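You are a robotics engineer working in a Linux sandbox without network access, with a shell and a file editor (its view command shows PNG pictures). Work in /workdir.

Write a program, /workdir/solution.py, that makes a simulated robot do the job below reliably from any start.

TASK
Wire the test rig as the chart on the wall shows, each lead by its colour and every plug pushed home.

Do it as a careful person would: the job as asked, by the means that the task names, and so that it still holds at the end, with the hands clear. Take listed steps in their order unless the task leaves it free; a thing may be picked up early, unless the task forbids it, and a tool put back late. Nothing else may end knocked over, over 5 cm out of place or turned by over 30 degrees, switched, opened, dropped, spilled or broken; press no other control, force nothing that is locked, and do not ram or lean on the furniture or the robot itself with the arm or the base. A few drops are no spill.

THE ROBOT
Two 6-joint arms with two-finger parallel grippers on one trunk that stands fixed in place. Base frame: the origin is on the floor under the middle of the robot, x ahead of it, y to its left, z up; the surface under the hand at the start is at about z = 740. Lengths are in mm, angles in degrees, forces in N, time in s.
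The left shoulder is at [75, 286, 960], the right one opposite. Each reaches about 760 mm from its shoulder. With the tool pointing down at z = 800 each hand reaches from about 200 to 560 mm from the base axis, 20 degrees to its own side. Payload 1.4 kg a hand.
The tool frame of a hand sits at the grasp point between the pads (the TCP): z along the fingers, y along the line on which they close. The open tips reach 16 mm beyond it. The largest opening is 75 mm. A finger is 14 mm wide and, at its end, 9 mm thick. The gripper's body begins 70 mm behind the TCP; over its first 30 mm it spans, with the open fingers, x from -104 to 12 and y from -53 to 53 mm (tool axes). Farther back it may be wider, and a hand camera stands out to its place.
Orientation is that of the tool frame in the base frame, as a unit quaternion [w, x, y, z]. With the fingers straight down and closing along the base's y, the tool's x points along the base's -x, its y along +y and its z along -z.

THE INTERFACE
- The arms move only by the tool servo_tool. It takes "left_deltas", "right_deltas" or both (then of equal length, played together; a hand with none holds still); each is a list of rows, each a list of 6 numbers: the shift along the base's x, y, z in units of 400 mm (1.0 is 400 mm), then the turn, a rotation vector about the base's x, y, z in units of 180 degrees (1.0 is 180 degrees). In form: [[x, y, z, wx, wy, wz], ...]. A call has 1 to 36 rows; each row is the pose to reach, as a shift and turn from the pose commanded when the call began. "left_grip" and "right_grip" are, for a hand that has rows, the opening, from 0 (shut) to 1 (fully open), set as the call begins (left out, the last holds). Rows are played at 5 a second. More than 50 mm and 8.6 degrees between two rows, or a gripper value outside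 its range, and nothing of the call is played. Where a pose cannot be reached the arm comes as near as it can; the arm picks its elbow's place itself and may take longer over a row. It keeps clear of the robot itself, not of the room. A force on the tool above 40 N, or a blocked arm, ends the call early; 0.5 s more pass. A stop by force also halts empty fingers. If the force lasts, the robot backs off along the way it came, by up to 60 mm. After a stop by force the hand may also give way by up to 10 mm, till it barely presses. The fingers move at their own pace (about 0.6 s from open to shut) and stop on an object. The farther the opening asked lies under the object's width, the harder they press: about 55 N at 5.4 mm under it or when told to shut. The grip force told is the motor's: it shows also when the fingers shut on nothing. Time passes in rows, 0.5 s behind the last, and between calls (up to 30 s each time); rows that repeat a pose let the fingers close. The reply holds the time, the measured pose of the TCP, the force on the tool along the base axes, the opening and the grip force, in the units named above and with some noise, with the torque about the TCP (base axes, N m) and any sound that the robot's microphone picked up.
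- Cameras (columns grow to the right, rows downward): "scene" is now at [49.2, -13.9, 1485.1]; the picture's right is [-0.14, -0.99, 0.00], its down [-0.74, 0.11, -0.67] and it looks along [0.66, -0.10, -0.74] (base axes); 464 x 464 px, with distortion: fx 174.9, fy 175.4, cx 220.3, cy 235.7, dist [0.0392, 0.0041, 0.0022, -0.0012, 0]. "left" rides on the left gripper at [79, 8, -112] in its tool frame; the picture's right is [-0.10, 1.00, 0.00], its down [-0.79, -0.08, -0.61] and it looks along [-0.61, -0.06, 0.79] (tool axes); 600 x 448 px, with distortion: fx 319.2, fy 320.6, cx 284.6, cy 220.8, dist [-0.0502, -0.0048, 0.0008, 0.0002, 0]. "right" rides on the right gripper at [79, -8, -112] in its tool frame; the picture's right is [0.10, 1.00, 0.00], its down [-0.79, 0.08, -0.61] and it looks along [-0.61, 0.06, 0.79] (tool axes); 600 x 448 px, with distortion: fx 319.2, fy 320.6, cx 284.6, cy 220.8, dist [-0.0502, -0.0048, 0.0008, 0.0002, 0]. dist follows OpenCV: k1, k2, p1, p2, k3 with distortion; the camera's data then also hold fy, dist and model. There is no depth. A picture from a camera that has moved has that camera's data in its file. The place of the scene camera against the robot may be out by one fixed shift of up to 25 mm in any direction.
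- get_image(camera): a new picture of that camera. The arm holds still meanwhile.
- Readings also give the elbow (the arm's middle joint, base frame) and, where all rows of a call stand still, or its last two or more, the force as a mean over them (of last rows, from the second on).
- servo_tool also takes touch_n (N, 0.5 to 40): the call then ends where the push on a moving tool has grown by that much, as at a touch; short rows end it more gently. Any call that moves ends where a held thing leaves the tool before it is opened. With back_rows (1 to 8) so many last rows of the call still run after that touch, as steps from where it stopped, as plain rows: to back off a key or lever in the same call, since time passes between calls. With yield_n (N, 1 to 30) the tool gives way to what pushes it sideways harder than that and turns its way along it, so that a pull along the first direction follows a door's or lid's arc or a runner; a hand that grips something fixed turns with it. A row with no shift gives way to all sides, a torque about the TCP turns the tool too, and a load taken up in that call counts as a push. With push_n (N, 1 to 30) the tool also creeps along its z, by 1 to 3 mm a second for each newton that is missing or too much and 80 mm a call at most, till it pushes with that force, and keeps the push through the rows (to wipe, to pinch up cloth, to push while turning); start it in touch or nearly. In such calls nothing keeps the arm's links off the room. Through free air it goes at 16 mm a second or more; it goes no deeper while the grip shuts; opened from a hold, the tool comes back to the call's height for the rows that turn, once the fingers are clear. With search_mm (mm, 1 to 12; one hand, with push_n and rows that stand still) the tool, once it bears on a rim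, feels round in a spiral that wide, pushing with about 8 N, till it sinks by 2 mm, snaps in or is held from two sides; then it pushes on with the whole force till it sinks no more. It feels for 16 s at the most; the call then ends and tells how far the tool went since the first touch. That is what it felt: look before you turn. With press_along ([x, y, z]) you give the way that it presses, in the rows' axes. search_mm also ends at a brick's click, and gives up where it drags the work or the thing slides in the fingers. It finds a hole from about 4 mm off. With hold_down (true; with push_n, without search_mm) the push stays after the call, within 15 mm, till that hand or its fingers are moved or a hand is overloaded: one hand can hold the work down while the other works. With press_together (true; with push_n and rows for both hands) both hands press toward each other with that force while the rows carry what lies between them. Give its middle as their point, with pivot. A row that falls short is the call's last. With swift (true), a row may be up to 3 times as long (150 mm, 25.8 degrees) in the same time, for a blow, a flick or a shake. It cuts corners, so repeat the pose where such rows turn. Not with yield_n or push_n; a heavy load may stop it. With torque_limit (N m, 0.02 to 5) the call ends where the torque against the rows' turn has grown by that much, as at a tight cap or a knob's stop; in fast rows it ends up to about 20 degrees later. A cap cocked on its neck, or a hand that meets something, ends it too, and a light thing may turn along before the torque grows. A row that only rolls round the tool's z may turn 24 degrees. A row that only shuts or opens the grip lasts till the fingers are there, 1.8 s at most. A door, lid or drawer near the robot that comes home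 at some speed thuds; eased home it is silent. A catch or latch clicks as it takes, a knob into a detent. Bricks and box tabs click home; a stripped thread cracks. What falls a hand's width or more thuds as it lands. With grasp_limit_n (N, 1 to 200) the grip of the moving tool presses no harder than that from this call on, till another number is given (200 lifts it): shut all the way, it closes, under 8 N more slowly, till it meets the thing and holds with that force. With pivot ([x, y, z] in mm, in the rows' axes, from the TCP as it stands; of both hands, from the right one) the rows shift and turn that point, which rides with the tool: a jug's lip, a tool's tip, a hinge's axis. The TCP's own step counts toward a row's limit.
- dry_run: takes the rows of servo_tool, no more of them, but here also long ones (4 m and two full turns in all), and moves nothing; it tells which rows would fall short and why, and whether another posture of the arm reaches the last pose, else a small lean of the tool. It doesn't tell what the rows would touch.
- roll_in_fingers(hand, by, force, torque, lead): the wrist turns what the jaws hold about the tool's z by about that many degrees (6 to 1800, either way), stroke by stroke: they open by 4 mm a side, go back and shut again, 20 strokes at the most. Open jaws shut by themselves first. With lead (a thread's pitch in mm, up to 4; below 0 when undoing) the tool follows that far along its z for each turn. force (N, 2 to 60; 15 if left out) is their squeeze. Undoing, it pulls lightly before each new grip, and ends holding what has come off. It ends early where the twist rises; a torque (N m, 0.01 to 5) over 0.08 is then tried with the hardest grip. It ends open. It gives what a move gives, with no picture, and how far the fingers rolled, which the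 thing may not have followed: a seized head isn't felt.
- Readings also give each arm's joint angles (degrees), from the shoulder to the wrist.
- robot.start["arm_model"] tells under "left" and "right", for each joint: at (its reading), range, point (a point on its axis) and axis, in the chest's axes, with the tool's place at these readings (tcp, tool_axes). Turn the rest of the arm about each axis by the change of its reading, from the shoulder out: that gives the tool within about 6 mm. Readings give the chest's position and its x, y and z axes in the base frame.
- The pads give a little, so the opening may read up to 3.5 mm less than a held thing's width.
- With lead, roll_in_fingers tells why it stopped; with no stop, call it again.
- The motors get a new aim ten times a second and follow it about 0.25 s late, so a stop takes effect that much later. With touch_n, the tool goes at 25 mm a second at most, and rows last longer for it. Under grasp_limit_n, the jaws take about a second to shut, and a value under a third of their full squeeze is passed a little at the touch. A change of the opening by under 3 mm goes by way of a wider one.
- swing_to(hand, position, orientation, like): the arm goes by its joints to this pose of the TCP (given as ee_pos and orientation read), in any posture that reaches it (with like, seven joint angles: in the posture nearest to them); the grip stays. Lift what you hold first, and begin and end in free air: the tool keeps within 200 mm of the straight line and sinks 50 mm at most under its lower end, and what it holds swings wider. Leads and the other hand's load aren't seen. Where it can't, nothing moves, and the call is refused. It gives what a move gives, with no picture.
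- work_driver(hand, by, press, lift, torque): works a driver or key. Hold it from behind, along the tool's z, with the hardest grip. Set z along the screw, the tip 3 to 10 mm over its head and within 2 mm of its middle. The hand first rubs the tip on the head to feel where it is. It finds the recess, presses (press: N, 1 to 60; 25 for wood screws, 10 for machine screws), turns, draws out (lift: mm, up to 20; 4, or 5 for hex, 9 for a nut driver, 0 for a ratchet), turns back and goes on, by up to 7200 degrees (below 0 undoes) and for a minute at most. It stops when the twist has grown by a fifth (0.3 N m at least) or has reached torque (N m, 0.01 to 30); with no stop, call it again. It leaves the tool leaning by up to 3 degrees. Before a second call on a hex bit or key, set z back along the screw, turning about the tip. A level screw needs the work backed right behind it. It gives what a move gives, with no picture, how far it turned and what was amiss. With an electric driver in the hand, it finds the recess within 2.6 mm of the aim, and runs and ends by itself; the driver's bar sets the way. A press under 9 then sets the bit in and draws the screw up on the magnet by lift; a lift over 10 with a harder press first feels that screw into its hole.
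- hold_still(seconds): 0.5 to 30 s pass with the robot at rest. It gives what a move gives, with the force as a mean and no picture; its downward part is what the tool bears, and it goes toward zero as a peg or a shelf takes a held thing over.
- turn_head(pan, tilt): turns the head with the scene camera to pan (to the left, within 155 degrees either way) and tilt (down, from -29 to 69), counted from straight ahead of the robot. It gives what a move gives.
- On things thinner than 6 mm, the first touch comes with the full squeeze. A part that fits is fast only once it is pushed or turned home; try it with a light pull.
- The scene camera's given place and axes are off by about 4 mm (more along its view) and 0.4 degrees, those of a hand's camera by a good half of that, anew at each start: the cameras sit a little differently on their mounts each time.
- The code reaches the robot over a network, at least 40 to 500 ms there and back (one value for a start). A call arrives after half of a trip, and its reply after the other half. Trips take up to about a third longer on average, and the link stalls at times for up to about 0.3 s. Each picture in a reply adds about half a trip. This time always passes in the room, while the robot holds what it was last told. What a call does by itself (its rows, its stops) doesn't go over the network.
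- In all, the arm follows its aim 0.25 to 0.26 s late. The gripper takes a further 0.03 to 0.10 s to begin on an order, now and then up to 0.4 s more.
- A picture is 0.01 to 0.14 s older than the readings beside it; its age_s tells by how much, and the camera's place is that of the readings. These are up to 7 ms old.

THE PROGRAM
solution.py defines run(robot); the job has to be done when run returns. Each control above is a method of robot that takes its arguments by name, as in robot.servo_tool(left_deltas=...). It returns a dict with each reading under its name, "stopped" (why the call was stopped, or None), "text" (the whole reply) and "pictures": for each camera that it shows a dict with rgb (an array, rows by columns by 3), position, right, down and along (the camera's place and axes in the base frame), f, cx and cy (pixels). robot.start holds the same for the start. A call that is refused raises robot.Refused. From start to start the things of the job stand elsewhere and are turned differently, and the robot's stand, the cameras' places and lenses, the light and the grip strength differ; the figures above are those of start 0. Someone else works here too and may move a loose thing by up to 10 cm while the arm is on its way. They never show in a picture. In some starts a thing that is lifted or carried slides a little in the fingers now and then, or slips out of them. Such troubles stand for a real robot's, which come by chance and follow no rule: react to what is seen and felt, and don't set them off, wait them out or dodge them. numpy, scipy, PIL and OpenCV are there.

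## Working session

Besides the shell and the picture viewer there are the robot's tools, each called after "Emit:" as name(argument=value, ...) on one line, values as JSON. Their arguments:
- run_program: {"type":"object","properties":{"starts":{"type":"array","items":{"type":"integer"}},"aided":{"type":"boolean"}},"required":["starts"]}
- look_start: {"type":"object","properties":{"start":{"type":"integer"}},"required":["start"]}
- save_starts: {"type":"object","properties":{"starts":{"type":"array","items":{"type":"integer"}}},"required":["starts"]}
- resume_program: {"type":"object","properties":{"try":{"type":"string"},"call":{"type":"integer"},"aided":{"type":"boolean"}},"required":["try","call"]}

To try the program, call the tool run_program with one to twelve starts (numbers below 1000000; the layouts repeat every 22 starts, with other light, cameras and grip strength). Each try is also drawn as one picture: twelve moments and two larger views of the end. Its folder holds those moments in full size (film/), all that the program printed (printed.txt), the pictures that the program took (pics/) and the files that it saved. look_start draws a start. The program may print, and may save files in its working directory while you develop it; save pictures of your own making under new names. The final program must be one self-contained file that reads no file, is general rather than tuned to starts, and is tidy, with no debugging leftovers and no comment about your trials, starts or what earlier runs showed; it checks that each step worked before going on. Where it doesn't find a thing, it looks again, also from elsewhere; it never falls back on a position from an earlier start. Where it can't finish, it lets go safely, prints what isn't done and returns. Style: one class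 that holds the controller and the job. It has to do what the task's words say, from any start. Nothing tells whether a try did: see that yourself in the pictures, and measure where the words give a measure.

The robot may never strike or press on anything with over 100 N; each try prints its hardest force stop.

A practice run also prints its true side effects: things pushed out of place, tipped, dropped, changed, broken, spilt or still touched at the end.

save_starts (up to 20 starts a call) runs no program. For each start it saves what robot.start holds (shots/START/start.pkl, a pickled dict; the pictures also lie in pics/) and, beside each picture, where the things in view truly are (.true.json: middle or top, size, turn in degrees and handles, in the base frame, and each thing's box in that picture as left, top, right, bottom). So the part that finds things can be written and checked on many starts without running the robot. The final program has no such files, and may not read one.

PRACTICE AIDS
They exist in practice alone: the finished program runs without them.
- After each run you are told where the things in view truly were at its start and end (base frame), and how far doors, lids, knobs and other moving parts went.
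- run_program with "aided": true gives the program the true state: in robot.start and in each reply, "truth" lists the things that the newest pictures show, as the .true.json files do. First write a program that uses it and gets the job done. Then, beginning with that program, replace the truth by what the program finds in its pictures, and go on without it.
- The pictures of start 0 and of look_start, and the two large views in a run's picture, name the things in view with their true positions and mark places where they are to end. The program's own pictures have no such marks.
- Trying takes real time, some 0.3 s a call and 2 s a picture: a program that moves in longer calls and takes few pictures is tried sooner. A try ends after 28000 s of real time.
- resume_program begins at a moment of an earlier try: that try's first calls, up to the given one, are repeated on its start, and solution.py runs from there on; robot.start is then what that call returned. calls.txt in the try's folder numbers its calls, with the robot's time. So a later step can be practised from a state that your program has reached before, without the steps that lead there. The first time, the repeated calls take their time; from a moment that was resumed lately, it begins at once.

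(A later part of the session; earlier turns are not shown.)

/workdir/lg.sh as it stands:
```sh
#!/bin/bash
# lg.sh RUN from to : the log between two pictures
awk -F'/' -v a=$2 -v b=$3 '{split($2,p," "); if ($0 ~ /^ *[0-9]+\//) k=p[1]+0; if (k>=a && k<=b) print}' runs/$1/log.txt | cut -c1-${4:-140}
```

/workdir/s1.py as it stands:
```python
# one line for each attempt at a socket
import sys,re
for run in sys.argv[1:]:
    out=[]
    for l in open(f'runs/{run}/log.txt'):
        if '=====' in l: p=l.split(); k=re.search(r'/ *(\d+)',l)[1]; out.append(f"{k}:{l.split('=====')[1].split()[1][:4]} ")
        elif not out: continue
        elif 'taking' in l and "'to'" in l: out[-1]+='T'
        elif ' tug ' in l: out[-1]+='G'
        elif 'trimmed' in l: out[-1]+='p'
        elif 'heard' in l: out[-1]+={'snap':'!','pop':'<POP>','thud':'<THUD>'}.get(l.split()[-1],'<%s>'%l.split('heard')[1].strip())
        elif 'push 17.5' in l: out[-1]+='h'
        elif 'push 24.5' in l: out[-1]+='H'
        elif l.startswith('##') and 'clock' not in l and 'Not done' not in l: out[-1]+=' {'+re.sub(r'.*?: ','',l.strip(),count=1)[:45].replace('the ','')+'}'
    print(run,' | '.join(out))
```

Emit:
run_program(starts=[94,96,98,99,101,102,104,107,108,103,100], aided=true)

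```text
start 94: the program ran to its end; ended at 1013 s after 499 calls; force stops 0; side effects: none; picture: runs/034_start94/film.png
truly, at the start (base frame, mm): red lead middle [207.0, 88.0, 743.0]; red plug middle [210.0, 262.0, 746.0], turned -1.0 degrees; red plug middle [204.0, -87.0, 746.0], turned 179.0 degrees; yellow lead middle [282.0, 65.0, 743.0]; yellow plug middle [269.0, 241.0, 746.0], turned 4.0 degrees; yellow plug middle [295.0, -111.0, 746.0], turned -176.0 degrees; blue lead middle [340.0, 82.0, 743.0]; blue plug middle [325.0, 258.0, 746.0], turned 5.0 degrees; blue plug middle [355.0, -94.0, 746.0], turned -175.0 degrees; green lead middle [211.0, -357.0, 743.0]; green plug middle [196.0, -181.0, 746.0], turned 5.0 degrees; green plug middle [225.0, -533.0, 746.0], turned -175.0 degrees; white lead middle [303.0, -402.0, 743.0]; white plug middle [311.0, -228.0, 746.0], turned -2.0 degrees; white plug middle [296.0, -576.0, 746.0], turned 178.0 degrees; purple lead middle [380.0, -396.0, 743.0]
truly, at the end (base frame, mm): red lead middle [377.0, 95.0, 773.0]; red plug middle [444.0, 222.0, 782.0], turned -90.0 degrees; red plug middle [444.0, -30.0, 782.0], turned -91.0 degrees; yellow lead middle [377.0, 15.0, 771.0]; yellow plug middle [445.0, 140.0, 782.0], turned -90.0 degrees; yellow plug middle [445.0, -110.0, 782.0], turned -90.0 degrees; blue lead middle [355.0, -3.0, 761.0]; blue plug middle [445.0, 58.0, 782.0], turned -90.0 degrees; blue plug middle [445.0, -70.0, 782.0], turned -90.0 degrees; green lead middle [358.0, -275.0, 764.0]; green plug middle [445.0, -190.0, 782.0], turned -88.0 degrees; green plug middle [445.0, -358.0, 783.0], turned -91.0 degrees; white lead middle [366.0, -337.0, 765.0]; white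 plug middle [443.0, -230.0, 782.0], turned -90.0 degrees; white plug middle [443.0, -440.0, 782.0], turned -90.0 degrees; purple lead middle [379.0, -398.0, 767.0]
All plugs are home.
clock 1012.6 calls 499 pics 137 real 1094

start 96: the program ran to its end; ended at 1294 s after 636 calls; force stops 0; side effects: none; picture: runs/034_start96/film.png
truly, at the start (base frame, mm): red lead middle [269.0, -11.0, 743.0]; red plug middle [239.0, 161.0, 746.0], turned 10.0 degrees; red plug middle [300.0, -183.0, 746.0], turned -170.0 degrees; yellow lead middle [400.0, 81.0, 744.0]; yellow plug middle [461.0, 245.0, 746.0], turned -16.0 degrees; yellow plug middle [355.0, -87.0, 746.0], turned 174.0 degrees; blue lead middle [426.0, 86.0, 743.0]; blue plug middle [401.0, 262.0, 746.0], turned 1.0 degrees; blue plug middle [448.0, -90.0, 746.0], turned -177.0 degrees; green lead middle [276.0, -389.0, 743.0]; green plug middle [252.0, -214.0, 746.0], turned 8.0 degrees; green plug middle [300.0, -564.0, 746.0], turned -172.0 degrees; white lead middle [456.0, -357.0, 743.0]; white plug middle [438.0, -183.0, 746.0], turned 6.0 degrees; white plug middle [473.0, -530.0, 746.0], turned -174.0 degrees; purple lead middle [408.0, -302.0, 743.0]
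truly, at the end (base frame, mm): red lead middle [426.0, 97.0, 773.0]; red plug middle [493.0, 222.0, 782.0], turned -89.0 degrees; red plug middle [493.0, -29.0, 782.0], turned -92.0 degrees; yellow lead middle [436.0, 15.0, 771.0]; yellow plug middle [495.0, 140.0, 782.0], turned -90.0 degrees; yellow plug middle [495.0, -109.0, 783.0], turned -92.0 degrees; blue lead middle [406.0, -6.0, 761.0]; blue plug middle [495.0, 59.0, 782.0], turned -92.0 degrees; blue plug middle [495.0, -70.0, 782.0], turned -91.0 degrees; green lead middle [409.0, -274.0, 763.0]; green plug middle [495.0, -190.0, 782.0], turned -90.0 degrees; green plug middle [496.0, -358.0, 782.0], turned -90.0 degrees; white lead middle [417.0, -334.0, 761.0]; white plug middle [494.0, -230.0, 782.0], turned -90.0 degrees; white plug middle [494.0, -440.0, 782.0], turned -90.0 degrees; purple lead middle [428.0, -397.0, 769.0]
yellow plug for JOYSTICK: the plug is out of reach
yellow plug for JOYSTICK: the plug is out of reach
yellow plug for B: the yellow plug does not come to lie well
yellow plug for B: the arm was stopped: out of reach
All plugs are home.
clock 1293.7 calls 636 pics 184 real 1459

start 98: the program ran to its end; ended at 1101 s after 547 calls; force stops 0; side effects: none; picture: runs/034_start98/film.png
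truly, at the start (base frame, mm): red lead middle [250.0, 184.0, 743.0]; red plug middle [248.0, 359.0, 746.0], turned 1.0 degrees; red plug middle [251.0, 9.0, 746.0], turned -179.0 degrees; yellow lead middle [292.0, 175.0, 743.0]; yellow plug middle [281.0, 350.0, 746.0], turned 4.0 degrees; yellow plug middle [304.0, -2.0, 746.0], turned -176.0 degrees; blue lead middle [391.0, 59.0, 743.0]; blue plug middle [364.0, 233.0, 746.0], turned 9.0 degrees; blue plug middle [418.0, -116.0, 746.0], turned -171.0 degrees; green lead middle [217.0, -279.0, 743.0]; green plug middle [245.0, -104.0, 746.0], turned -9.0 degrees; green plug middle [189.0, -453.0, 746.0], turned 171.0 degrees; white lead middle [372.0, -187.0, 744.0]; white plug middle [347.0, -14.0, 746.0], turned 12.0 degrees; white plug middle [417.0, -356.0, 746.0], turned -168.0 degrees; purple lead middle [388.0, -287.0, 743.0]
truly, at the end (base frame, mm): red lead middle [377.0, 196.0, 770.0]; red plug middle [444.0, 322.0, 782.0], turned -89.0 degrees; red plug middle [444.0, 70.0, 782.0], turned -90.0 degrees; yellow lead middle [376.0, 115.0, 773.0]; yellow plug middle [445.0, 240.0, 782.0], turned -90.0 degrees; yellow plug middle [445.0, -10.0, 782.0], turned -91.0 degrees; blue lead middle [355.0, 97.0, 761.0]; blue plug middle [445.0, 158.0, 782.0], turned -90.0 degrees; blue plug middle [445.0, 30.0, 782.0], turned -90.0 degrees; green lead middle [359.0, -174.0, 763.0]; green plug middle [445.0, -90.0, 782.0], turned -89.0 degrees; green plug middle [445.0, -258.0, 782.0], turned -90.0 degrees; white lead middle [367.0, -232.0, 762.0]; white plug middle [443.0, -130.0, 782.0], turned -89.0 degrees; white plug middle [443.0, -339.0, 782.0], turned -91.0 degrees; purple lead middle [375.0,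 -297.0, 768.0]
purple plug for SPEAKER: the purple plug does not sit right in the fingers
green plug for SERVO: the fingers did not shut on the green plug alone
green plug for SERVO: the green plug does not sit right in the fingers
All plugs are home.
clock 1101.1 calls 547 pics 162 real 1167

start 99: the program ran to its end; ended at 945 s after 461 calls; force stops 0; side effects: none; picture: runs/034_start99/film.png
truly, at the start (base frame, mm): red lead middle [215.0, 160.0, 743.0]; red plug middle [188.0, 333.0, 746.0], turned 9.0 degrees; red plug middle [243.0, -12.0, 746.0], turned -171.0 degrees; yellow lead middle [277.0, 156.0, 743.0]; yellow plug middle [277.0, 333.0, 746.0], turned 0.0 degrees; yellow plug middle [277.0, -20.0, 746.0], turned 180.0 degrees; blue lead middle [398.0, 122.0, 743.0]; blue plug middle [394.0, 298.0, 746.0], turned 1.0 degrees; blue plug middle [401.0, -55.0, 746.0], turned -179.0 degrees; green lead middle [213.0, -274.0, 743.0]; green plug middle [188.0, -99.0, 746.0], turned 8.0 degrees; green plug middle [237.0, -448.0, 746.0], turned -172.0 degrees; white lead middle [274.0, -263.0, 743.0]; white plug middle [265.0, -89.0, 746.0], turned 3.0 degrees; white plug middle [284.0, -437.0, 746.0], turned -177.0 degrees; purple lead middle [351.0, -270.0, 743.0]
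truly, at the end (base frame, mm): red lead middle [375.0, 195.0, 770.0]; red plug middle [443.0, 322.0, 782.0], turned -89.0 degrees; red plug middle [444.0, 70.0, 782.0], turned -90.0 degrees; yellow lead middle [382.0, 110.0, 772.0]; yellow plug middle [445.0, 240.0, 782.0], turned -90.0 degrees; yellow plug middle [445.0, -9.0, 782.0], turned -91.0 degrees; blue lead middle [355.0, 98.0, 761.0]; blue plug middle [445.0, 158.0, 782.0], turned -90.0 degrees; blue plug middle [445.0, 31.0, 782.0], turned -91.0 degrees; green lead middle [358.0, -175.0, 765.0]; green plug middle [445.0, -90.0, 782.0], turned -89.0 degrees; green plug middle [445.0, -258.0, 782.0], turned -90.0 degrees; white lead middle [366.0, -238.0, 765.0]; white plug middle [443.0, -130.0, 782.0], turned -88.0 degrees; white plug middle [444.0, -340.0, 782.0], turned -90.0 degrees; purple lead middle [379.0, -297.0, 766.0]
All plugs are home.
clock 945.2 calls 461 pics 129 real 1051

start 101: the program ran to its end; ended at 863 s after 432 calls; force stops 0; side effects: none; picture: runs/034_start101/film.png
truly, at the start (base frame, mm): red lead middle [217.0, 39.0, 743.0]; red plug middle [224.0, 214.0, 746.0], turned -2.0 degrees; red plug middle [210.0, -136.0, 746.0], turned 178.0 degrees; yellow lead middle [287.0, 107.0, 743.0]; yellow plug middle [275.0, 283.0, 746.0], turned 4.0 degrees; yellow plug middle [299.0, -69.0, 746.0], turned -176.0 degrees; blue lead middle [394.0, 117.0, 743.0]; blue plug middle [391.0, 293.0, 746.0], turned 1.0 degrees; blue plug middle [396.0, -59.0, 746.0], turned -179.0 degrees; green lead middle [233.0, -334.0, 743.0]; green plug middle [256.0, -159.0, 746.0], turned -8.0 degrees; green plug middle [210.0, -509.0, 746.0], turned 172.0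 degrees; white lead middle [283.0, -335.0, 743.0]; white plug middle [313.0, -163.0, 746.0], turned -10.0 degrees; white plug middle [253.0, -507.0, 746.0], turned 170.0 degrees; purple lead middle [372.0, -332.0, 743.0]
truly, at the end (base frame, mm): red lead middle [377.0, 145.0, 773.0]; red plug middle [444.0, 272.0, 782.0], turned -90.0 degrees; red plug middle [443.0, 20.0, 782.0], turned -90.0 degrees; yellow lead middle [376.0, 65.0, 770.0]; yellow plug middle [445.0, 190.0, 782.0], turned -90.0 degrees; yellow plug middle [445.0, -59.0, 781.0], turned -91.0 degrees; blue lead middle [355.0, 50.0, 761.0]; blue plug middle [445.0, 109.0, 782.0], turned -92.0 degrees; blue plug middle [445.0, -20.0, 782.0], turned -90.0 degrees; green lead middle [358.0, -225.0, 765.0]; green plug middle [445.0, -140.0, 782.0], turned -89.0 degrees; green plug middle [446.0, -308.0, 782.0], turned -90.0 degrees; white lead middle [366.0, -287.0, 765.0]; white plug middle [444.0, -180.0, 782.0], turned -90.0 degrees; white plug middle [443.0, -390.0, 782.0], turned -91.0 degrees; purple lead middle [379.0, -347.0, 767.0]
All plugs are home.
clock 862.8 calls 432 pics 123 real 930

start 102: the program ran to its end; ended at 1079 s after 466 calls; force stops 1, the hardest at 40 N; side effects: none; picture: runs/034_start102/film.png
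truly, at the start (base frame, mm): red lead middle [199.0, 175.0, 743.0]; red plug middle [211.0, 349.0, 746.0], turned -4.0 degrees; red plug middle [186.0, 1.0, 746.0], turned 176.0 degrees; yellow lead middle [360.0, 115.0, 744.0]; yellow plug middle [312.0, 285.0, 746.0], turned 16.0 degrees; yellow plug middle [408.0, -55.0, 746.0], turned -164.0 degrees; blue lead middle [371.0, 163.0, 743.0]; blue plug middle [387.0, 339.0, 746.0], turned -5.0 degrees; blue plug middle [354.0, -12.0, 746.0], turned 177.0 degrees; green lead middle [240.0, -270.0, 743.0]; green plug middle [228.0, -93.0, 746.0], turned 4.0 degrees; green plug middle [252.0, -446.0, 746.0], turned -176.0 degrees; white lead middle [306.0, -232.0, 743.0]; white plug middle [303.0, -57.0, 746.0], turned 1.0 degrees; white plug middle [308.0, -406.0, 746.0], turned -179.0 degrees; purple lead middle [351.0, -294.0, 743.0]
truly, at the end (base frame, mm): red lead middle [377.0, 195.0, 772.0]; red plug middle [443.0, 322.0, 782.0], turned -90.0 degrees; red plug middle [444.0, 70.0, 782.0], turned -90.0 degrees; yellow lead middle [378.0, 115.0, 770.0]; yellow plug middle [445.0, 240.0, 782.0], turned -91.0 degrees; yellow plug middle [445.0, -9.0, 782.0], turned -91.0 degrees; blue lead middle [357.0, 103.0, 761.0]; blue plug middle [445.0, 158.0, 782.0], turned -90.0 degrees; blue plug middle [445.0, 30.0, 782.0], turned -91.0 degrees; green lead middle [358.0, -175.0, 765.0]; green plug middle [445.0, -90.0, 782.0], turned -89.0 degrees; green plug middle [445.0, -258.0, 782.0], turned -90.0 degrees; white lead middle [366.0, -237.0, 766.0]; white plug middle [443.0, -130.0, 782.0], turned -90.0 degrees; white plug middle [443.0, -340.0, 782.0], turned -90.0 degrees; purple lead middle [379.0,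 -297.0, 768.0]
While pushing: the arm was stopped: stopped in row 15 (left hand): the arm was blocked (hand on something outside); the commanded pose is now the measured one
red plug for BATTERY: the arm was stopped: stopped in row 1 (left hand): the force on the tool passed its limit at 40 N (the readings are from after the stop); the commanded pose is now the measured one
All plugs are home.
clock 1078.7 calls 466 pics 133 real 1046

start 104: the program ran to its end; ended at 1081 s after 511 calls; force stops 0; side effects: none; picture: runs/034_start104/film.png
truly, at the start (base frame, mm): red lead middle [207.0, 85.0, 743.0]; red plug middle [219.0, 259.0, 746.0], turned -4.0 degrees; red plug middle [194.0, -90.0, 746.0], turned 176.0 degrees; yellow lead middle [290.0, 142.0, 743.0]; yellow plug middle [313.0, 316.0, 746.0], turned -7.0 degrees; yellow plug middle [267.0, -34.0, 746.0], turned 173.0 degrees; blue lead middle [399.0, 124.0, 743.0]; blue plug middle [410.0, 300.0, 746.0], turned -4.0 degrees; blue plug middle [387.0, -52.0, 746.0], turned 176.0 degrees; green lead middle [230.0, -343.0, 743.0]; green plug middle [243.0, -167.0, 746.0], turned -4.0 degrees; green plug middle [217.0, -519.0, 746.0], turned 176.0 degrees; white lead middle [365.0, -236.0, 744.0]; white plug middle [317.0, -69.0, 746.0], turned 16.0 degrees; white plug middle [415.0, -403.0, 747.0], turned -163.0 degrees; purple lead middle [382.0, -319.0, 743.0]
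truly, at the end (base frame, mm): red lead middle [377.0, 145.0, 772.0]; red plug middle [443.0, 272.0, 782.0], turned -90.0 degrees; red plug middle [444.0, 20.0, 782.0], turned -91.0 degrees; yellow lead middle [377.0, 65.0, 771.0]; yellow plug middle [445.0, 190.0, 782.0], turned -90.0 degrees; yellow plug middle [445.0, -60.0, 782.0], turned -90.0 degrees; blue lead middle [355.0, 47.0, 761.0]; blue plug middle [445.0, 108.0, 782.0], turned -90.0 degrees; blue plug middle [445.0, -20.0, 782.0], turned -90.0 degrees; green lead middle [358.0, -219.0, 764.0]; green plug middle [445.0, -140.0, 782.0], turned -89.0 degrees; green plug middle [446.0, -308.0, 782.0], turned -90.0 degrees; white lead middle [375.0, -304.0, 766.0]; white plug middle [444.0, -180.0, 782.0], turned -89.0 degrees; white plug middle [444.0, -390.0, 782.0], turned -90.0 degrees; purple lead middle [379.0, -340.0, 764.0]
green plug for SERVO: the fingers did not shut on the green plug alone
All plugs are home.
clock 1081.0 calls 511 pics 153 real 1195

start 107: the program ran to its end; ended at 1234 s after 627 calls; force stops 2, the hardest at 40 N; side effects: none; picture: runs/034_start107/film.png
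truly, at the start (base frame, mm): red lead middle [227.0, 189.0, 743.0]; red plug middle [244.0, 363.0, 746.0], turned -6.0 degrees; red plug middle [210.0, 15.0, 746.0], turned 174.0 degrees; yellow lead middle [355.0, 115.0, 747.0]; yellow plug middle [310.0, 287.0, 746.0], turned 15.0 degrees; yellow plug middle [399.0, -55.0, 746.0], turned -165.0 degrees; blue lead middle [369.0, 192.0, 743.0]; blue plug middle [356.0, 368.0, 746.0], turned 4.0 degrees; blue plug middle [381.0, 16.0, 746.0], turned -176.0 degrees; green lead middle [218.0, -258.0, 743.0]; green plug middle [248.0, -84.0, 746.0], turned -9.0 degrees; white lead middle [304.0, -178.0, 743.0]; white plug middle [327.0, -5.0, 746.0], turned -7.0 degrees; white plug middle [281.0, -351.0, 746.0], turned 173.0 degrees; purple lead middle [355.0, -250.0, 743.0]; purple plug middle [304.0, -81.0, 746.0], turned 17.0 degrees
truly, at the end (base frame, mm): red lead middle [380.0, 196.0, 765.0]; red plug middle [444.0, 322.0, 782.0], turned -90.0 degrees; yellow lead middle [380.0, 117.0, 763.0]; yellow plug middle [445.0, 240.0, 782.0], turned -90.0 degrees; yellow plug middle [445.0, -9.0, 782.0], turned -92.0 degrees; blue lead middle [355.0, 98.0, 762.0]; blue plug middle [445.0, 158.0, 781.0], turned -90.0 degrees; blue plug middle [445.0, 31.0, 783.0], turned -91.0 degrees; green lead middle [359.0, -174.0, 762.0]; green plug middle [445.0, -90.0, 783.0], turned -89.0 degrees; green plug middle [445.0, -258.0, 782.0], turned -90.0 degrees; white lead middle [368.0, -237.0, 762.0]; white plug middle [443.0, -130.0, 782.0], turned -90.0 degrees; white plug middle [444.0, -340.0, 782.0], turned -90.0 degrees; purple lead middle [379.0, -296.0, 765.0]; purple plug middle [446.0, -170.0, 782.0], turned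 -91.0 degrees
While leaning the hand: the arm was stopped: stopped in row 5 (left hand): the force on the tool passed its limit at 40 N (the readings are from after the stop); the commanded pose is now the measured one
While pushing: the arm was stopped: stopped in row 16 (left hand): the force on the tool passed its limit at 40 N (the readings are from after the stop); the commanded pose is now the measured one
While pushing: the arm was stopped: stopped in row 16 (left hand): the arm was blocked (hand on something outside); the commanded pose is now the measured one
While leaning the hand: the arm was stopped: stopped in row 5 (right hand): the held thing left the tool; the commanded pose is now the measured one
All plugs are home.
clock 1234.3 calls 627 pics 162 real 1346

start 108: the program ran to its end; ended at 1243 s after 601 calls; force stops 1, the hardest at 40 N; side effects: none; picture: runs/034_start108/film.png
truly, at the start (base frame, mm): red lead middle [241.0, 193.0, 743.0]; red plug middle [252.0, 367.0, 746.0], turned -4.0 degrees; red plug middle [230.0, 19.0, 746.0], turned 176.0 degrees; yellow lead middle [194.0, 86.0, 743.0]; yellow plug middle [204.0, 262.0, 746.0], turned -3.0 degrees; yellow plug middle [184.0, -91.0, 746.0], turned 177.0 degrees; blue lead middle [324.0, 154.0, 743.0]; blue plug middle [345.0, 329.0, 746.0], turned -7.0 degrees; blue plug middle [302.0, -22.0, 746.0], turned 173.0 degrees; green lead middle [240.0, -247.0, 743.0]; green plug middle [254.0, -71.0, 746.0], turned -5.0 degrees; green plug middle [226.0, -422.0, 746.0], turned 175.0 degrees; white lead middle [333.0, -187.0, 743.0]; white plug middle [345.0, -13.0, 746.0], turned -4.0 degrees; white plug middle [321.0, -361.0, 746.0], turned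 176.0 degrees; purple lead middle [407.0, -185.0, 743.0]
truly, at the end (base frame, mm): red lead middle [377.0, 196.0, 771.0]; red plug middle [444.0, 322.0, 782.0], turned -89.0 degrees; red plug middle [444.0, 70.0, 782.0], turned -90.0 degrees; yellow lead middle [378.0, 114.0, 770.0]; yellow plug middle [445.0, 240.0, 782.0], turned -89.0 degrees; yellow plug middle [445.0, -10.0, 782.0], turned -90.0 degrees; blue lead middle [356.0, 98.0, 760.0]; blue plug middle [445.0, 158.0, 782.0], turned -90.0 degrees; blue plug middle [445.0, 30.0, 782.0], turned -90.0 degrees; green lead middle [391.0, -198.0, 768.0]; green plug middle [445.0, -91.0, 782.0], turned -88.0 degrees; green plug middle [445.0, -258.0, 782.0], turned -90.0 degrees; white lead middle [365.0, -237.0, 766.0]; white plug middle [443.0, -131.0, 783.0], turned -89.0 degrees; white plug middle [443.0, -340.0, 782.0], turned -91.0 degrees; purple lead middle [383.0, -291.0, 767.0]
While pushing: the arm was stopped: stopped in row 15 (left hand): the force on the tool passed its limit at 40 N (the readings are from after the stop); the commanded pose is now the measured one
purple plug for SOUND: the fingers did not get around the purple plug
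All plugs are home.
clock 1243.4 calls 601 pics 168 real 1351

start 103: the program ran to its end; ended at 792 s after 413 calls; force stops 0; side effects: none; picture: runs/034_start103/film.png
truly, at the start (base frame, mm): red lead middle [265.0, 150.0, 743.0]; red plug middle [292.0, 322.0, 746.0], turned -9.0 degrees; red plug middle [238.0, -23.0, 746.0], turned 171.0 degrees; yellow lead middle [346.0, 197.0, 743.0]; yellow plug middle [355.0, 373.0, 746.0], turned -3.0 degrees; yellow plug middle [337.0, 21.0, 746.0], turned 177.0 degrees; blue lead middle [436.0, 81.0, 743.0]; blue plug middle [409.0, 256.0, 746.0], turned 9.0 degrees; blue plug middle [463.0, -93.0, 746.0], turned -171.0 degrees; green lead middle [328.0, -185.0, 746.0]; green plug middle [394.0, -22.0, 746.0], turned -21.0 degrees; green plug middle [268.0, -351.0, 746.0], turned 159.0 degrees; white lead middle [345.0, -269.0, 743.0]; white plug middle [366.0, -96.0, 746.0], turned -7.0 degrees; white plug middle [324.0, -442.0, 746.0], turned 173.0 degrees; purple lead middle [430.0, -269.0, 743.0]
truly, at the end (base frame, mm): red lead middle [428.0, 194.0, 771.0]; red plug middle [494.0, 322.0, 781.0], turned -90.0 degrees; red plug middle [494.0, 70.0, 782.0], turned -90.0 degrees; yellow lead middle [426.0, 115.0, 772.0]; yellow plug middle [495.0, 240.0, 782.0], turned -90.0 degrees; yellow plug middle [495.0, -10.0, 783.0], turned -90.0 degrees; blue lead middle [405.0, 97.0, 761.0]; blue plug middle [495.0, 158.0, 783.0], turned -90.0 degrees; blue plug middle [495.0, 30.0, 782.0], turned -91.0 degrees; green lead middle [409.0, -173.0, 767.0]; green plug middle [495.0, -90.0, 782.0], turned -89.0 degrees; green plug middle [495.0, -258.0, 782.0], turned -90.0 degrees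; white lead middle [416.0, -237.0, 766.0]; white plug middle [493.0, -130.0, 782.0], turned -90.0 degrees; white plug middle [494.0, -340.0, 782.0], turned -90.0 degrees; purple lead middle [429.0, -297.0, 766.0]
All plugs are home.
clock 791.9 calls 413 pics 119 real 848

start 100: the program ran to its end; ended at 800 s after 393 calls; force stops 0; side effects: none; picture: runs/034_start100/film.png
truly, at the start (base frame, mm): red lead middle [312.0, 125.0, 743.0]; red plug middle [326.0, 299.0, 746.0], turned -5.0 degrees; red plug middle [298.0, -50.0, 746.0], turned 175.0 degrees; yellow lead middle [364.0, 155.0, 743.0]; yellow plug middle [364.0, 332.0, 746.0], turned 0.0 degrees; yellow plug middle [364.0, -21.0, 746.0], turned -180.0 degrees; blue lead middle [416.0, 148.0, 743.0]; blue plug middle [421.0, 325.0, 746.0], turned -2.0 degrees; blue plug middle [411.0, -28.0, 746.0], turned 178.0 degrees; green lead middle [342.0, -291.0, 743.0]; green plug middle [346.0, -115.0, 746.0], turned -1.0 degrees; green plug middle [339.0, -467.0, 746.0], turned 179.0 degrees; white lead middle [449.0, -264.0, 743.0]; white plug middle [394.0, -99.0, 746.0], turned 19.0 degrees; white plug middle [507.0, -429.0, 746.0], turned -161.0 degrees; purple lead middle [451.0, -184.0, 743.0]
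truly, at the end (base frame, mm): red lead middle [477.0, 196.0, 772.0]; red plug middle [543.0, 322.0, 781.0], turned -89.0 degrees; red plug middle [543.0, 70.0, 783.0], turned -90.0 degrees; yellow lead middle [476.0, 115.0, 773.0]; yellow plug middle [545.0, 240.0, 782.0], turned -90.0 degrees; yellow plug middle [545.0, -9.0, 783.0], turned -90.0 degrees; blue lead middle [455.0, 97.0, 762.0]; blue plug middle [545.0, 158.0, 782.0], turned -90.0 degrees; blue plug middle [545.0, 31.0, 782.0], turned -91.0 degrees; green lead middle [458.0, -175.0, 763.0]; green plug middle [545.0, -90.0, 782.0], turned -89.0 degrees; green plug middle [545.0, -258.0, 782.0], turned -90.0 degrees; white lead middle [476.0, -248.0, 771.0]; white plug middle [543.0, -131.0, 782.0], turned -87.0 degrees; white plug middle [544.0, -340.0, 782.0], turned -91.0 degrees; purple lead middle [480.0, -296.0, 762.0]
All plugs are home.
clock 799.4 calls 393 pics 117 real 854
```

```bash
cd /workdir && cp part1.py old/part1_034.py && cp part2.py old/part2_034.py && python s1.py $(ls runs | grep ^034) | cut -c1-700; for r in 102 107 108; do echo == $r; grep -n -B9 -A6 "While pushing" runs/034_start$r/log.txt | cut -c1-170; done
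```

```text
034_start100 13:SONA p!h | 20:A p!h | 27:BATT p!hhH | 36:POWE p!h | 44:JOYS p!h | 51:B p!h | 59:SERV p!h | 66:D p!h | 73:CAME p!h | 80:USB p!h | 87:SPEA p!h | 94:SOUN p!h {## All plugs are home.}
034_start101 13:A p!h | 20:SONA p!h | 27:JOYS ppp!h | 38:B p!h | 45:POWE Gp!h | 55:BATT Tp!h | 65:SPEA p!h | 72:SOUN p!h | 79:CAME p!h | 86:USB p!h | 93:SERV Gp!h | 103:D p!h {## All plugs are home.}
034_start102 13:SONA p!h | 21:A p!h | 28:B p!h | 35:JOYS ph {arm was stopped: stopped in row 15 (left }!h | 44:POWE GphH!h | 56:BATT T {arm was stopped: stopped in row 1 (left h} | 61:BATT Tp!h | 71:SPEA p!h | 78:SOUN p!h | 85:CAME p!h | 92:USB p!h | 99:D Tp!h | 109:SERV Tp!h {## All plugs are home.}
034_start103 13:A p!h | 20:SONA p!h | 27:POWE p!h | 34:BATT Tp!hhH | 46:JOYS p!h | 53:B p!h | 60:SPEA p!h | 67:SOUN p!h | 75:SERV Tp!h | 85:D p!h | 92:CAME p!h | 99:USB p!h {## All plugs are home.}
034_start104 13:SONA p!h | 20:A p!h | 27:JOYS p!h | 34:B p!h | 41:POWE Gp!h | 51:BATT Tp!h | 62:CAME p!h | 69:USB p!h | 76:SPEA p!h | 84:SOUN ph!HhH | 93:SERV T {fingers did not shut on green plug al} | 100:SERV GTpp!h | 118:D p!h | 137:USB hH {## All plugs are home.}
034_start107 13:POWE Tp!h | 25:BATT T {arm was stopped: stopped in row 5 (left h}phHphphHph {arm was stopped: stopped in row 16 (left }pphH!h | 49:B p!h | 56:JOYS ph {arm was stopped: stopped in row 16 (left }!h | 65:SONA ph!HhH | 74:A p!h | 82:SPEA p!h | 89:SOUN phHphHpphH!h | 104:CAME p!h | 111:USB p!h | 118:SERV GTT {arm was stopped: stopped in row 5 (right }ppp!hhH | 142:D p!h {## All plugs are home.}
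034_start108 13:SONA p!h | 20:A p!h | 27:BATT phH!h | 36:POWE ph {arm was stopped: stopped in row 15 (left }phHphH!h | 49:B Gp!h | 59:JOYS Tp!h | 71:SERV p!hhH | 80:D p!h | 87:SOUN T {fingers did not get around purple plu} | 96:SOUN GGp!h | 110:SPEA Gph!HhH | 122:CAME pp!h | 131:USB p!h | 152:B hH {## All plugs are home.}
034_start94 13:SONA p!hhH | 22:A p!h | 29:JOYS p!hhH | 38:B p!h | 46:POWE Gp!h | 56:BATT Tp!hhH | 72:SPEA p!h | 79:SOUN p!h | 86:CAME p!hhH | 95:USB p!h | 102:D GTp!h | 116:SERV p!h {## All plugs are home.}
034_start96 13:A p!h | 24:SONA p!h | 31:JOYS TT {plug is out of reach} | 43:BATT Tp!h | 53:POWE p!h | 60:JOYS  {plug is out of reach} | 62:B  {yellow plug does not come to lie well} | 86:B  {arm was stopped: out of reach} | 90:CAME Gpp!h | 102:USB p!h | 109:SPEA p!h | 116:SOUN p!h | 123:SERV p!h | 130:D p!h | 137:JOYS Tp!h | 152:B Tp!h {## All plugs are home.}
034_start98 13:A Tp!h | 25:SONA pp!h | 34:BATT p!h | 41:POWE p!h | 48:JOYS p!h | 55:B p!h | 62:CAME p!h | 69:USB p!h | 76:SPEA p {purple plug does not sit right in fin} | 85:SPEA p!h | 92:SOUN p!h | 99:SERV GT {fingers did not shut on green plug al} | 109:SERV Tpp {green plug does not sit right in fing} | 125:D Tp!h | 136:SERV Tp!h {## All plugs are home.}
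034_start99 13:A p!h | 20:SONA p!h | 27:JOYS p!h | 34:B p!h | 41:BATT GTp!h | 54:POWE p!hhH | 63:SPEA ph!HhH | 72:SOUN p!hhH | 81:CAME p!h | 88:USB p!h | 95:D Gp!h | 105:SERV p!hhH {## All plugs are home.}
== 102
71- 124/ 40   rig 0.92 631 [-0.2 -0.5] [0.6 -0.7 -0.9 -0.1 0.1 0.0]
72- 126/ 41   rig 0.81 420 [0.3 -0.4 0.2 -0.0 -0.1 -0.0]
73- 126/ 41   held 0.88 50 [0.3 0.4 -2.9]
74- 126/ 41   before [-6.0 0.0 2.9]
75- 127/ 41   push 0.0 [1.1 -0.5 3.8] T[430 240 785] -90.0 91
76- 130/ 41   trimmed [0.8 -0.1 3.2] T[430 241 784] -90.0 90
77- 131/ 41   push 3.5 [3.1 0.7 5.0] T[433 241 786] -90.0 91
78- 132/ 41   push 3.5 [9.7 -0.2 1.1] T[439 240 782] -90.0 90
79- 133/ 41   push 17.5 [14.3 -0.3 1.0] T[444 240 782] -90.0 90
80:## While pushing: the arm was stopped: stopped in row 15 (left hand): the arm was blocked (hand on something outside); the commanded pose is now the measured one
81- 136/ 41   push 3.5 [14.4 -0.3 1.4] T[443 240 782] -90.0 89
82- 141/ 42   gap JOYSTICK [(1.5, 0.59), (1.9, 0.49), (2.3, 0.45), (2.7, 0.39), (12.6, 0.4)] cover 0.99 rig 0.68 T[443 240 782] -90.0 89
83- 141/ 42   inspect JOYSTICK [0 0 80] 0.68 224 [1.0 -0.3 0.7 -0.0 -0.2 0.0]
84- 145/ 43   width 15.9 50.7
85- 146/ 43   push 3.5 [11.0 0.0 -0.5] T[443 240 782] -92.0 89
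86- 147/ 43   heard snap
== 107
73- 132/ 41   rig 0.76 431 [0.2 -0.5] [-0.5 0.3 -0.5 0.0 0.1 0.1]
74- 134/ 42   rig 0.8 359 [0.2 0.1 0.2 0.1 -0.1 -0.0]
75- 134/ 42   held 0.75 30 [-0.1 0.3 2.7]
76- 134/ 42   before [-5.1 -0.2 2.5]
77- 135/ 42   push 0.0 [0.0 0.2 3.3] T[424 322 787] -89.0 87
78- 137/ 42   trimmed [0.6 -1.2 3.0] T[425 320 787] -89.0 87
79- 138/ 42   push 3.5 [10.0 -0.6 10.4] T[434 321 794] -90.0 89
80- 139/ 42   push 3.5 [13.7 0.2 -1.4] T[438 322 783] -89.0 88
81- 140/ 42   push 17.5 [14.1 0.3 -1.4] T[438 322 783] -89.0 87
82:## While pushing: the arm was stopped: stopped in row 16 (left hand): the force on the tool passed its limit at 40 N (the readings are from after the stop); the comman
83- 143/ 42   push 3.5 [13.5 0.5 -0.7] T[438 322 783] -89.0 87
84- 145/ 43   rig 0.78 424 [0.5 0.0] [-0.7 0.3 -0.6 0.0 0.1 0.0]
85- 147/ 44   rig 0.79 356 [-0.0 0.3 -0.1 0.0 -0.0 0.1]
86- 147/ 44   held 0.68 32 [-0.3 -0.0 1.1]
87- 147/ 44   before [-4.5 3.4 3.2]
88- 150/ 44   push 0.0 [0.4 2.6 3.2] T[424 325 786] -89.0 89
--
140- 225/ 61   rig 0.86 589 [0.0 -0.2] [-0.3 0.1 -0.5 0.1 0.1 -0.0]
141- 227/ 62   rig 0.9 458 [-0.0 0.1 -0.0 0.0 -0.0 0.0]
142- 227/ 62   held 0.88 48 [0.3 -0.0 -3.4]
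143- 227/ 62   before [-4.8 -0.4 2.7]
144- 228/ 62   push 0.0 [0.4 -0.7 3.3] T[428 240 785] -90.0 91
145- 230/ 62   trimmed [0.7 -0.1 2.8] T[429 240 784] -90.0 91
146- 231/ 62   push 3.5 [4.0 -0.4 5.0] T[433 240 787] -90.0 91
147- 232/ 62   push 3.5 [11.1 -0.0 0.1] T[439 240 782] -90.0 91
148- 233/ 62   push 17.5 [14.3 -0.0 0.3] T[442 240 782] -90.0 90
149:## While pushing: the arm was stopped: stopped in row 16 (left hand): the arm was blocked (hand on something outside); the commanded pose is now the measured one
150- 236/ 62   push 3.5 [13.4 -0.5 0.6] T[442 240 782] -90.0 89
151- 241/ 63   gap JOYSTICK [(4.0, 0.56), (4.2, 0.46), (4.3, 0.42), (4.7, 0.51), (4.9, 0.6)] cover 0.97 rig 0.73 T[442 240 782] -90.0 89
152- 241/ 63   inspect JOYSTICK [0 0 80] 0.73 245 [-0.3 0.3 0.4 -0.0 0.0 0.1]
153- 245/ 64   width 15.9 50.1
154- 246/ 64   push 3.5 [8.2 2.6 -0.6] T[442 241 782] -92.0 90
155- 247/ 64   heard snap
== 108
77- 139/ 41   rig 0.85 714 [0.0 0.0] [0.9 -0.1 0.3 0.0 -0.1 0.0]
78- 141/ 42   rig 0.83 578 [-0.0 0.1 0.2 0.0 -0.0 0.0]
79- 141/ 42   held 0.87 38 [-0.2 -0.5 0.4]
80- 141/ 42   before [-7.2 0.5 1.4]
81- 142/ 42   push 0.0 [0.4 0.6 3.4] T[427 70 788] -90.0 92
82- 145/ 42   trimmed [0.6 -0.1 2.7] T[426 70 787] -90.0 91
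83- 146/ 42   push 3.5 [8.0 -1.0 7.4] T[434 68 791] -89.0 93
84- 147/ 42   push 3.5 [11.6 1.0 -2.7] T[438 70 781] -89.0 92
85- 148/ 42   push 17.5 [14.0 1.2 -2.8] T[439 70 782] -90.0 91
86:## While pushing: the arm was stopped: stopped in row 15 (left hand): the force on the tool passed its limit at 40 N (the readings are from after the stop); the comman
87- 151/ 42   push 3.5 [13.1 0.3 -2.6] T[439 70 782] -89.0 90
88- 153/ 43   rig 0.83 695 [0.0 0.0] [0.1 -0.3 -0.1 -0.0 0.0 -0.0]
89- 155/ 44   rig 0.83 569 [0.2 0.2 0.0 0.0 -0.1 0.0]
90- 155/ 44   held 0.63 27 [-0.5 -0.1 1.6]
91- 155/ 44   before [-5.6 -0.4 0.2]
92- 156/ 44   push 0.0 [1.7 -0.9 4.6] T[428 69 789] -89.0 91
```

```bash
cd /workdir && for r in 032 033 034; do python s1.py $(ls runs | grep ^$r) | tr '|' '\n' | sed 's/.*:[A-Z]* //; s/{.*//; s/[TG]//g; s/ //g' | sort | uniq -c | sort -rn | tr '\n' ';'; echo; echo; done; sed -n 30,112p runs/034_start107/log.txt | cut -c1-150
```

```text
    109 p!h;     10 p!hhH;      4 ;      3 ph!HhH;      3 hH;      2 pp!hhH;      2 pp!h;      2 ph!H;      2 p;      1 stoppedinrow15(left}!h;      1 php!h;      1 phHphHphHphHpphH;      1 phHphH!h;      1 phHphH;      1 phH!h;

    112 p!h;      8 p!hhH;      4 ;      3 pp!h;      2 pp!hhH;      2 phH!h;      2 ph!H;      2 hH;      1 stoppedinrow5(right};      1 stoppedinrow11(right};      1 php!h;      1 phHp!h;      1 ph!HhH;

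    105 p!h;     10 p!hhH;      6 ;      4 pp!h;      4 ph!HhH;      2 phH!h;      2 hH;      1 stoppedinrow5(right}ppp!hhH;      1 stoppedinrow16(left}pphH!h;      1 stoppedinrow16(left}!h;      1 stoppedinrow15(left}phHphH!h;      1 stoppedinrow15(left}!h;      1 stoppedinrow1(lefth};      1 ppp!h;      1 pp;      1 phHphHpphH!h;      1 p;      1 outofreach};

  76/ 27 taking red left [0 -15 0] ('to', '[-150 402]', 60, True)
  78/ 28   hover ('[-204.8 382.4 -37.5]', 106, '[1.12 0.88]')
  80/ 29   at [-204.4 382.2 -38.3] 106 0.6 miss [-0.0 1.3 13.2]
  82/ 30   at [-203.8 381.7 -35.2] 106 0.82 miss [0.2 2.2 0.3]
  83/ 30   width 11.0 50.4
  88/ 31   hover ('[-149.9 398.6 -36.4]', 78, '[1.06 0.69]')
  90/ 32   at [-148.1 398.6 -37.0] 77 0.87 miss [-1.2 -0.8 3.9]
## While leaning the hand: the arm was stopped: stopped in row 5 (left hand): the force on the tool passed its limit at 40 N (the readings are from af
  94/ 33   at [-149.2 399.1 -36.4] 77 0.85 miss [0.8 0.5 0.9]
  95/ 33   width 11.6 50.0
  98/ 34   rig 0.79 448 [1.5 -1.8] [-2.3 1.7 -1.1 0.4 0.3 0.1]
 100/ 35   rig 0.77 345 [0.1 0.2 -0.0 0.1 -0.0 -0.0]
 100/ 35   held 0.87 32 [-0.1 -0.4 -2.8]
 100/ 35   before [-6.0 0.1 3.3]
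 101/ 35   push 0.0 [0.2 0.2 3.0] T[424 322 785] -90.0 91
 101/ 35   trimmed [0.2 0.2 3.0] T[424 322 785] -90.0 91
 102/ 35   push 3.5 [10.1 0.2 11.2] T[434 322 793] -90.0 93
 103/ 35   push 3.5 [14.5 0.5 -0.6] T[439 322 781] -90.0 92
 104/ 35   push 17.5 [14.8 0.5 -0.7] T[439 322 781] -90.0 91
 105/ 35   push 24.5 [14.6 0.4 -0.6] T[438 322 782] -90.0 91
 106/ 35   push 3.5 [15.1 0.4 0.3] T[438 322 782] -90.0 91
 108/ 36   rig 0.77 433 [0.0 -0.8] [-1.3 -0.2 -0.8 0.0 0.2 -0.1]
 110/ 37   rig 0.83 371 [1.2 0.8 0.6 0.1 -0.2 0.1]
 110/ 37   held 0.75 32 [0.4 -0.6 -1.8]
 110/ 37   before [-6.6 -0.3 0.2]
 111/ 37   push 0.0 [-1.3 -0.8 1.7] T[423 321 786] -89.0 86
 112/ 37   trimmed [0.3 0.1 2.7] T[424 322 787] -89.0 86
 113/ 37   push 3.5 [10.0 1.0 9.7] T[434 323 793] -89.0 88
 114/ 37   push 3.5 [12.0 -0.0 -0.9] T[436 322 784] -89.0 86
 115/ 37   push 17.5 [12.1 -0.0 -1.1] T[436 322 784] -89.0 85
 116/ 37   push 3.5 [12.4 -0.0 -0.2] T[436 322 784] -89.0 85
 118/ 38   rig 0.83 459 [0.0 -0.5] [-0.5 0.1 -0.5 -0.0 0.1 0.0]
 120/ 39   rig 0.82 367 [0.0 0.0 -0.1 0.1 -0.0 -0.1]
 120/ 39   held 0.72 31 [-0.1 0.6 4.8]
 120/ 39   again [-6.1 2.2 -0.3]
 122/ 40   before [-4.8 0.7 1.9]
 123/ 40   push 0.0 [0.5 0.5 3.4] T[424 322 787] -90.0 88
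 125/ 40   trimmed [0.2 0.8 2.9] T[424 323 786] -89.0 88
 126/ 40   push 3.5 [10.2 0.9 10.7] T[434 323 794] -90.0 90
 127/ 40   push 3.5 [14.3 0.8 -1.0] T[438 322 782] -90.0 89
 128/ 40   push 17.5 [14.7 0.6 -1.1] T[438 322 782] -90.0 89
 129/ 40   push 24.5 [14.5 0.6 -1.1] T[438 322 782] -90.0 89
 130/ 40   push 3.5 [14.9 0.5 -0.1] T[438 322 782] -90.0 89
 132/ 41   rig 0.76 431 [0.2 -0.5] [-0.5 0.3 -0.5 0.0 0.1 0.1]
 134/ 42   rig 0.8 359 [0.2 0.1 0.2 0.1 -0.1 -0.0]
 134/ 42   held 0.75 30 [-0.1 0.3 2.7]
 134/ 42   before [-5.1 -0.2 2.5]
 135/ 42   push 0.0 [0.0 0.2 3.3] T[424 322 787] -89.0 87
 137/ 42   trimmed [0.6 -1.2 3.0] T[425 320 787] -89.0 87
 138/ 42   push 3.5 [10.0 -0.6 10.4] T[434 321 794] -90.0 89
 139/ 42   push 3.5 [13.7 0.2 -1.4] T[438 322 783] -89.0 88
 140/ 42   push 17.5 [14.1 0.3 -1.4] T[438 322 783] -89.0 87
## While pushing: the arm was stopped: stopped in row 16 (left hand): the force on the tool passed its limit at 40 N (the readings are from after the 
 143/ 42   push 3.5 [13.5 0.5 -0.7] T[438 322 783] -89.0 87
 145/ 43   rig 0.78 424 [0.5 0.0] [-0.7 0.3 -0.6 0.0 0.1 0.0]
 147/ 44   rig 0.79 356 [-0.0 0.3 -0.1 0.0 -0.0 0.1]
 147/ 44   held 0.68 32 [-0.3 -0.0 1.1]
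 147/ 44   before [-4.5 3.4 3.2]
 150/ 44   push 0.0 [0.4 2.6 3.2] T[424 325 786] -89.0 89
 154/ 44   trimmed [0.3 2.5 2.3] T[424 324 786] -89.0 88
 155/ 44   push 3.5 [10.2 3.4 10.4] T[434 325 793] -90.0 91
 156/ 44   push 3.5 [10.0 2.6 -4.5] T[435 324 779] -90.0 90
 157/ 44   push 3.5 [10.9 1.3 -1.2] T[435 322 782] -90.0 89
 159/ 45   rig 0.73 405 [0.0 0.0] [-0.3 0.1 -0.5 0.0 0.1 0.0]
 161/ 46   rig 0.74 329 [-0.2 0.3 -0.0 0.1 0.0 0.0]
 161/ 46   held 0.76 34 [-0.4 0.1 -0.7]
 161/ 46   before [-4.2 -0.5 3.5]
 163/ 46   push 0.0 [0.2 -2.9 2.3] T[424 319 784] -90.0 90
 164/ 46   trimmed [-0.1 -1.9 1.9] T[424 320 784] -90.0 90
 165/ 46   push 3.5 [9.7 -0.9 10.0] T[434 321 792] -90.0 92
 166/ 46   push 3.5 [14.5 -0.0 -0.3] T[439 322 782] -89.0 91
 167/ 46   push 17.5 [16.1 0.1 0.2] T[440 322 782] -89.0 90
 168/ 46   push 24.5 [16.0 0.1 -0.2] T[440 322 782] -89.0 90
 169/ 46   push 3.5 [16.3 0.1 0.7] T[440 322 782] -90.0 90
 174/ 47   gap BATTERY [(3.5, 0.73), (3.6, 0.61), (3.9, 0.5), (4.5, 0.51), (7.2, 0.35)] cover 1.0 rig 0.86 T[440 322 782] -90.0 90
 174/ 47   inspect BATTERY [0 0 80] 0.86 216 [-0.1 1.3 -0.3 0.2 0.0 0.1]
 178/ 48   width 11.4 49.6
 179/ 48   push 3.5 [6.4 0.6 -0.4] T[440 322 782] -91.0 90
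 180/ 48   heard snap
 180/ 48   push 17.5 [10.4 0.2 -0.5] T[444 322 782] -90.0 90
 181/ 48   push 3.5 [11.1 0.6 0.4] T[444 322 782] -90.0 91
 186/ 49   gap BATTERY [(0.6, 0.5), (1.1, 0.39), (0.7, 0.49), (1.6, 0.54), (11.7, 0.47)] cover 0.99 rig 0.8 T[444 322 782] -90.0 90
 186/ 49   inspect BATTERY [0 0 80] 0.8 206 [0.2 1.3 -0.1 0.1 -0.0 0.2]
```

```bash
cd /workdir && sed -n 42,84p runs/034_start108/log.txt | cut -c1-150; cat t3.py; cat v.sh
```

```text
  84/ 27   inspect A [0 0 80] 0.71 225 [-0.2 0.4 -0.3 0.1 0.0 0.2]
  84/ 27 ===== red BATTERY clock 166.1 real 176
  86/ 28 seen red [-206 419] [('[-206 418]', 86, '[1.09 0.00]')]
  86/ 28 taking red left [0 -45 0] 
  88/ 29   hover ('[-208.0 421.4 -36.7]', 86, '[1.01 0.74]')
  90/ 30   at [-207.5 421.9 -35.7] 86 0.75 miss [-1.0 3.1 11.5]
  92/ 31   at [-207.3 423.0 -34.8] 87 0.86 miss [-1.3 1.9 1.0]
  93/ 31   width 11.0 59.9
  97/ 32   rig 0.61 301 [0.0 0.5] [-0.3 -0.1 0.3 -0.0 -0.0 -0.1]
  99/ 33   rig 0.78 307 [0.3 -0.1 0.3 0.1 -0.1 -0.1]
  99/ 33   held 0.7 35 [-0.1 -0.1 0.6]
  99/ 33   before [-6.1 -0.3 1.8]
 100/ 33   push 0.0 [0.5 -1.6 4.4] T[429 320 788] -89.0 89
 104/ 33   trimmed [0.7 0.2 2.8] T[429 321 786] -88.0 89
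 105/ 33   push 3.5 [5.0 0.1 6.3] T[434 321 790] -88.0 90
 106/ 33   push 3.5 [12.1 0.3 0.3] T[438 321 783] -89.0 86
 107/ 33   push 17.5 [15.1 -0.0 0.3] T[441 321 783] -89.0 87
 108/ 33   push 24.5 [15.2 0.1 0.1] T[441 322 783] -89.0 87
 109/ 33   push 3.5 [16.0 -0.1 1.0] T[441 322 783] -90.0 87
 114/ 34   gap BATTERY [(2.0, 0.71), (2.1, 0.7), (2.1, 0.7), (2.6, 0.63), (7.6, 0.46)] cover 1.0 rig 0.92 T[441 322 783] -90.0 87
 114/ 34   inspect BATTERY [0 0 80] 0.92 221 [-0.2 0.8 -0.3 0.0 0.1 0.1]
 118/ 35   width 11.5 59.8
 119/ 35   push 3.5 [7.7 -0.1 -0.2] T[441 322 783] -89.0 87
 120/ 35   heard snap
 120/ 35   push 17.5 [10.6 -0.0 -0.5] T[444 322 783] -90.0 88
 121/ 35   push 3.5 [11.3 -0.2 0.1] T[444 322 783] -90.0 88
 126/ 36   gap BATTERY [(-0.4, 0.7), (0.3, 0.55), (0.8, 0.6), (4.7, 0.49), (11.5, 0.28)] cover 0.99 rig 0.82 T[444 322 783] -90.0 88
 126/ 36   inspect BATTERY [0 0 80] 0.82 206 [-0.1 0.5 -0.5 0.0 0.1 0.0]
 126/ 36 ===== red POWER clock 260.2 real 245
 128/ 37 seen red [-218 82] [('[-214 117]', -108, '[1.02 0.00]')]
 128/ 37 taking red left [0 -45 0] 
 130/ 38   hover ('[-216.3 106.1 -35.5]', -110, '[0.98 0.75]')
 132/ 39   at [-217.2 107.7 -33.5] -110 0.89 miss [1.9 0.2 11.2]
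 134/ 40   at [-217.2 107.7 -33.3] -110 0.82 miss [0.7 -0.1 1.5]
 135/ 40   width 10.9 60.3
 139/ 41   rig 0.85 714 [0.0 0.0] [0.9 -0.1 0.3 0.0 -0.1 0.0]
 141/ 42   rig 0.83 578 [-0.0 0.1 0.2 0.0 -0.0 0.0]
 141/ 42   held 0.87 38 [-0.2 -0.5 0.4]
 141/ 42   before [-7.2 0.5 1.4]
 142/ 42   push 0.0 [0.4 0.6 3.4] T[427 70 788] -90.0 92
 145/ 42   trimmed [0.6 -0.1 2.7] T[426 70 787] -90.0 91
 146/ 42   push 3.5 [8.0 -1.0 7.4] T[434 68 791] -89.0 93
 147/ 42   push 3.5 [11.6 1.0 -2.7] T[438 70 781] -89.0 92
from off import *
from tools import mont
L=record(sys.argv[1]); P=[(k['camera'],r) for n,k,r in L if n=='get_image']; ims=[]
for j in eval(sys.argv[2]):
    c,r=P[j]; i=cv2.imdecode(np.frombuffer(r['pictures'][c]['rgb'],np.uint8),1)[:,:,::-1]
    i=np.ascontiguousarray((255*((i if c=='scene' else i[::-1,::-1])[:448]/255)**.7).astype(np.uint8)); cv2.putText(i,str(j),(5,30),0,1,(0,255,255),2); ims.append(i)
cv2.imwrite('tmp/a.png',mont(ims,3 if len(ims)>4 else 2,0.7 if len(ims)>4 else 1))
#!/bin/bash
# v.sh RUN from to : short log without the insertion's details
./lg.sh $1 $2 $3 ${4:-170} | grep -v -E " push | rig |trimmed|before|inspect|chart| base | gap " | sed 's/np.float64//g; s/np.str_//g' | tr -d "'"
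```

```bash
cd /workdir && python t3.py 034_start108 "[37,38,39,40,41,42]"
```

```text
(no output)
```

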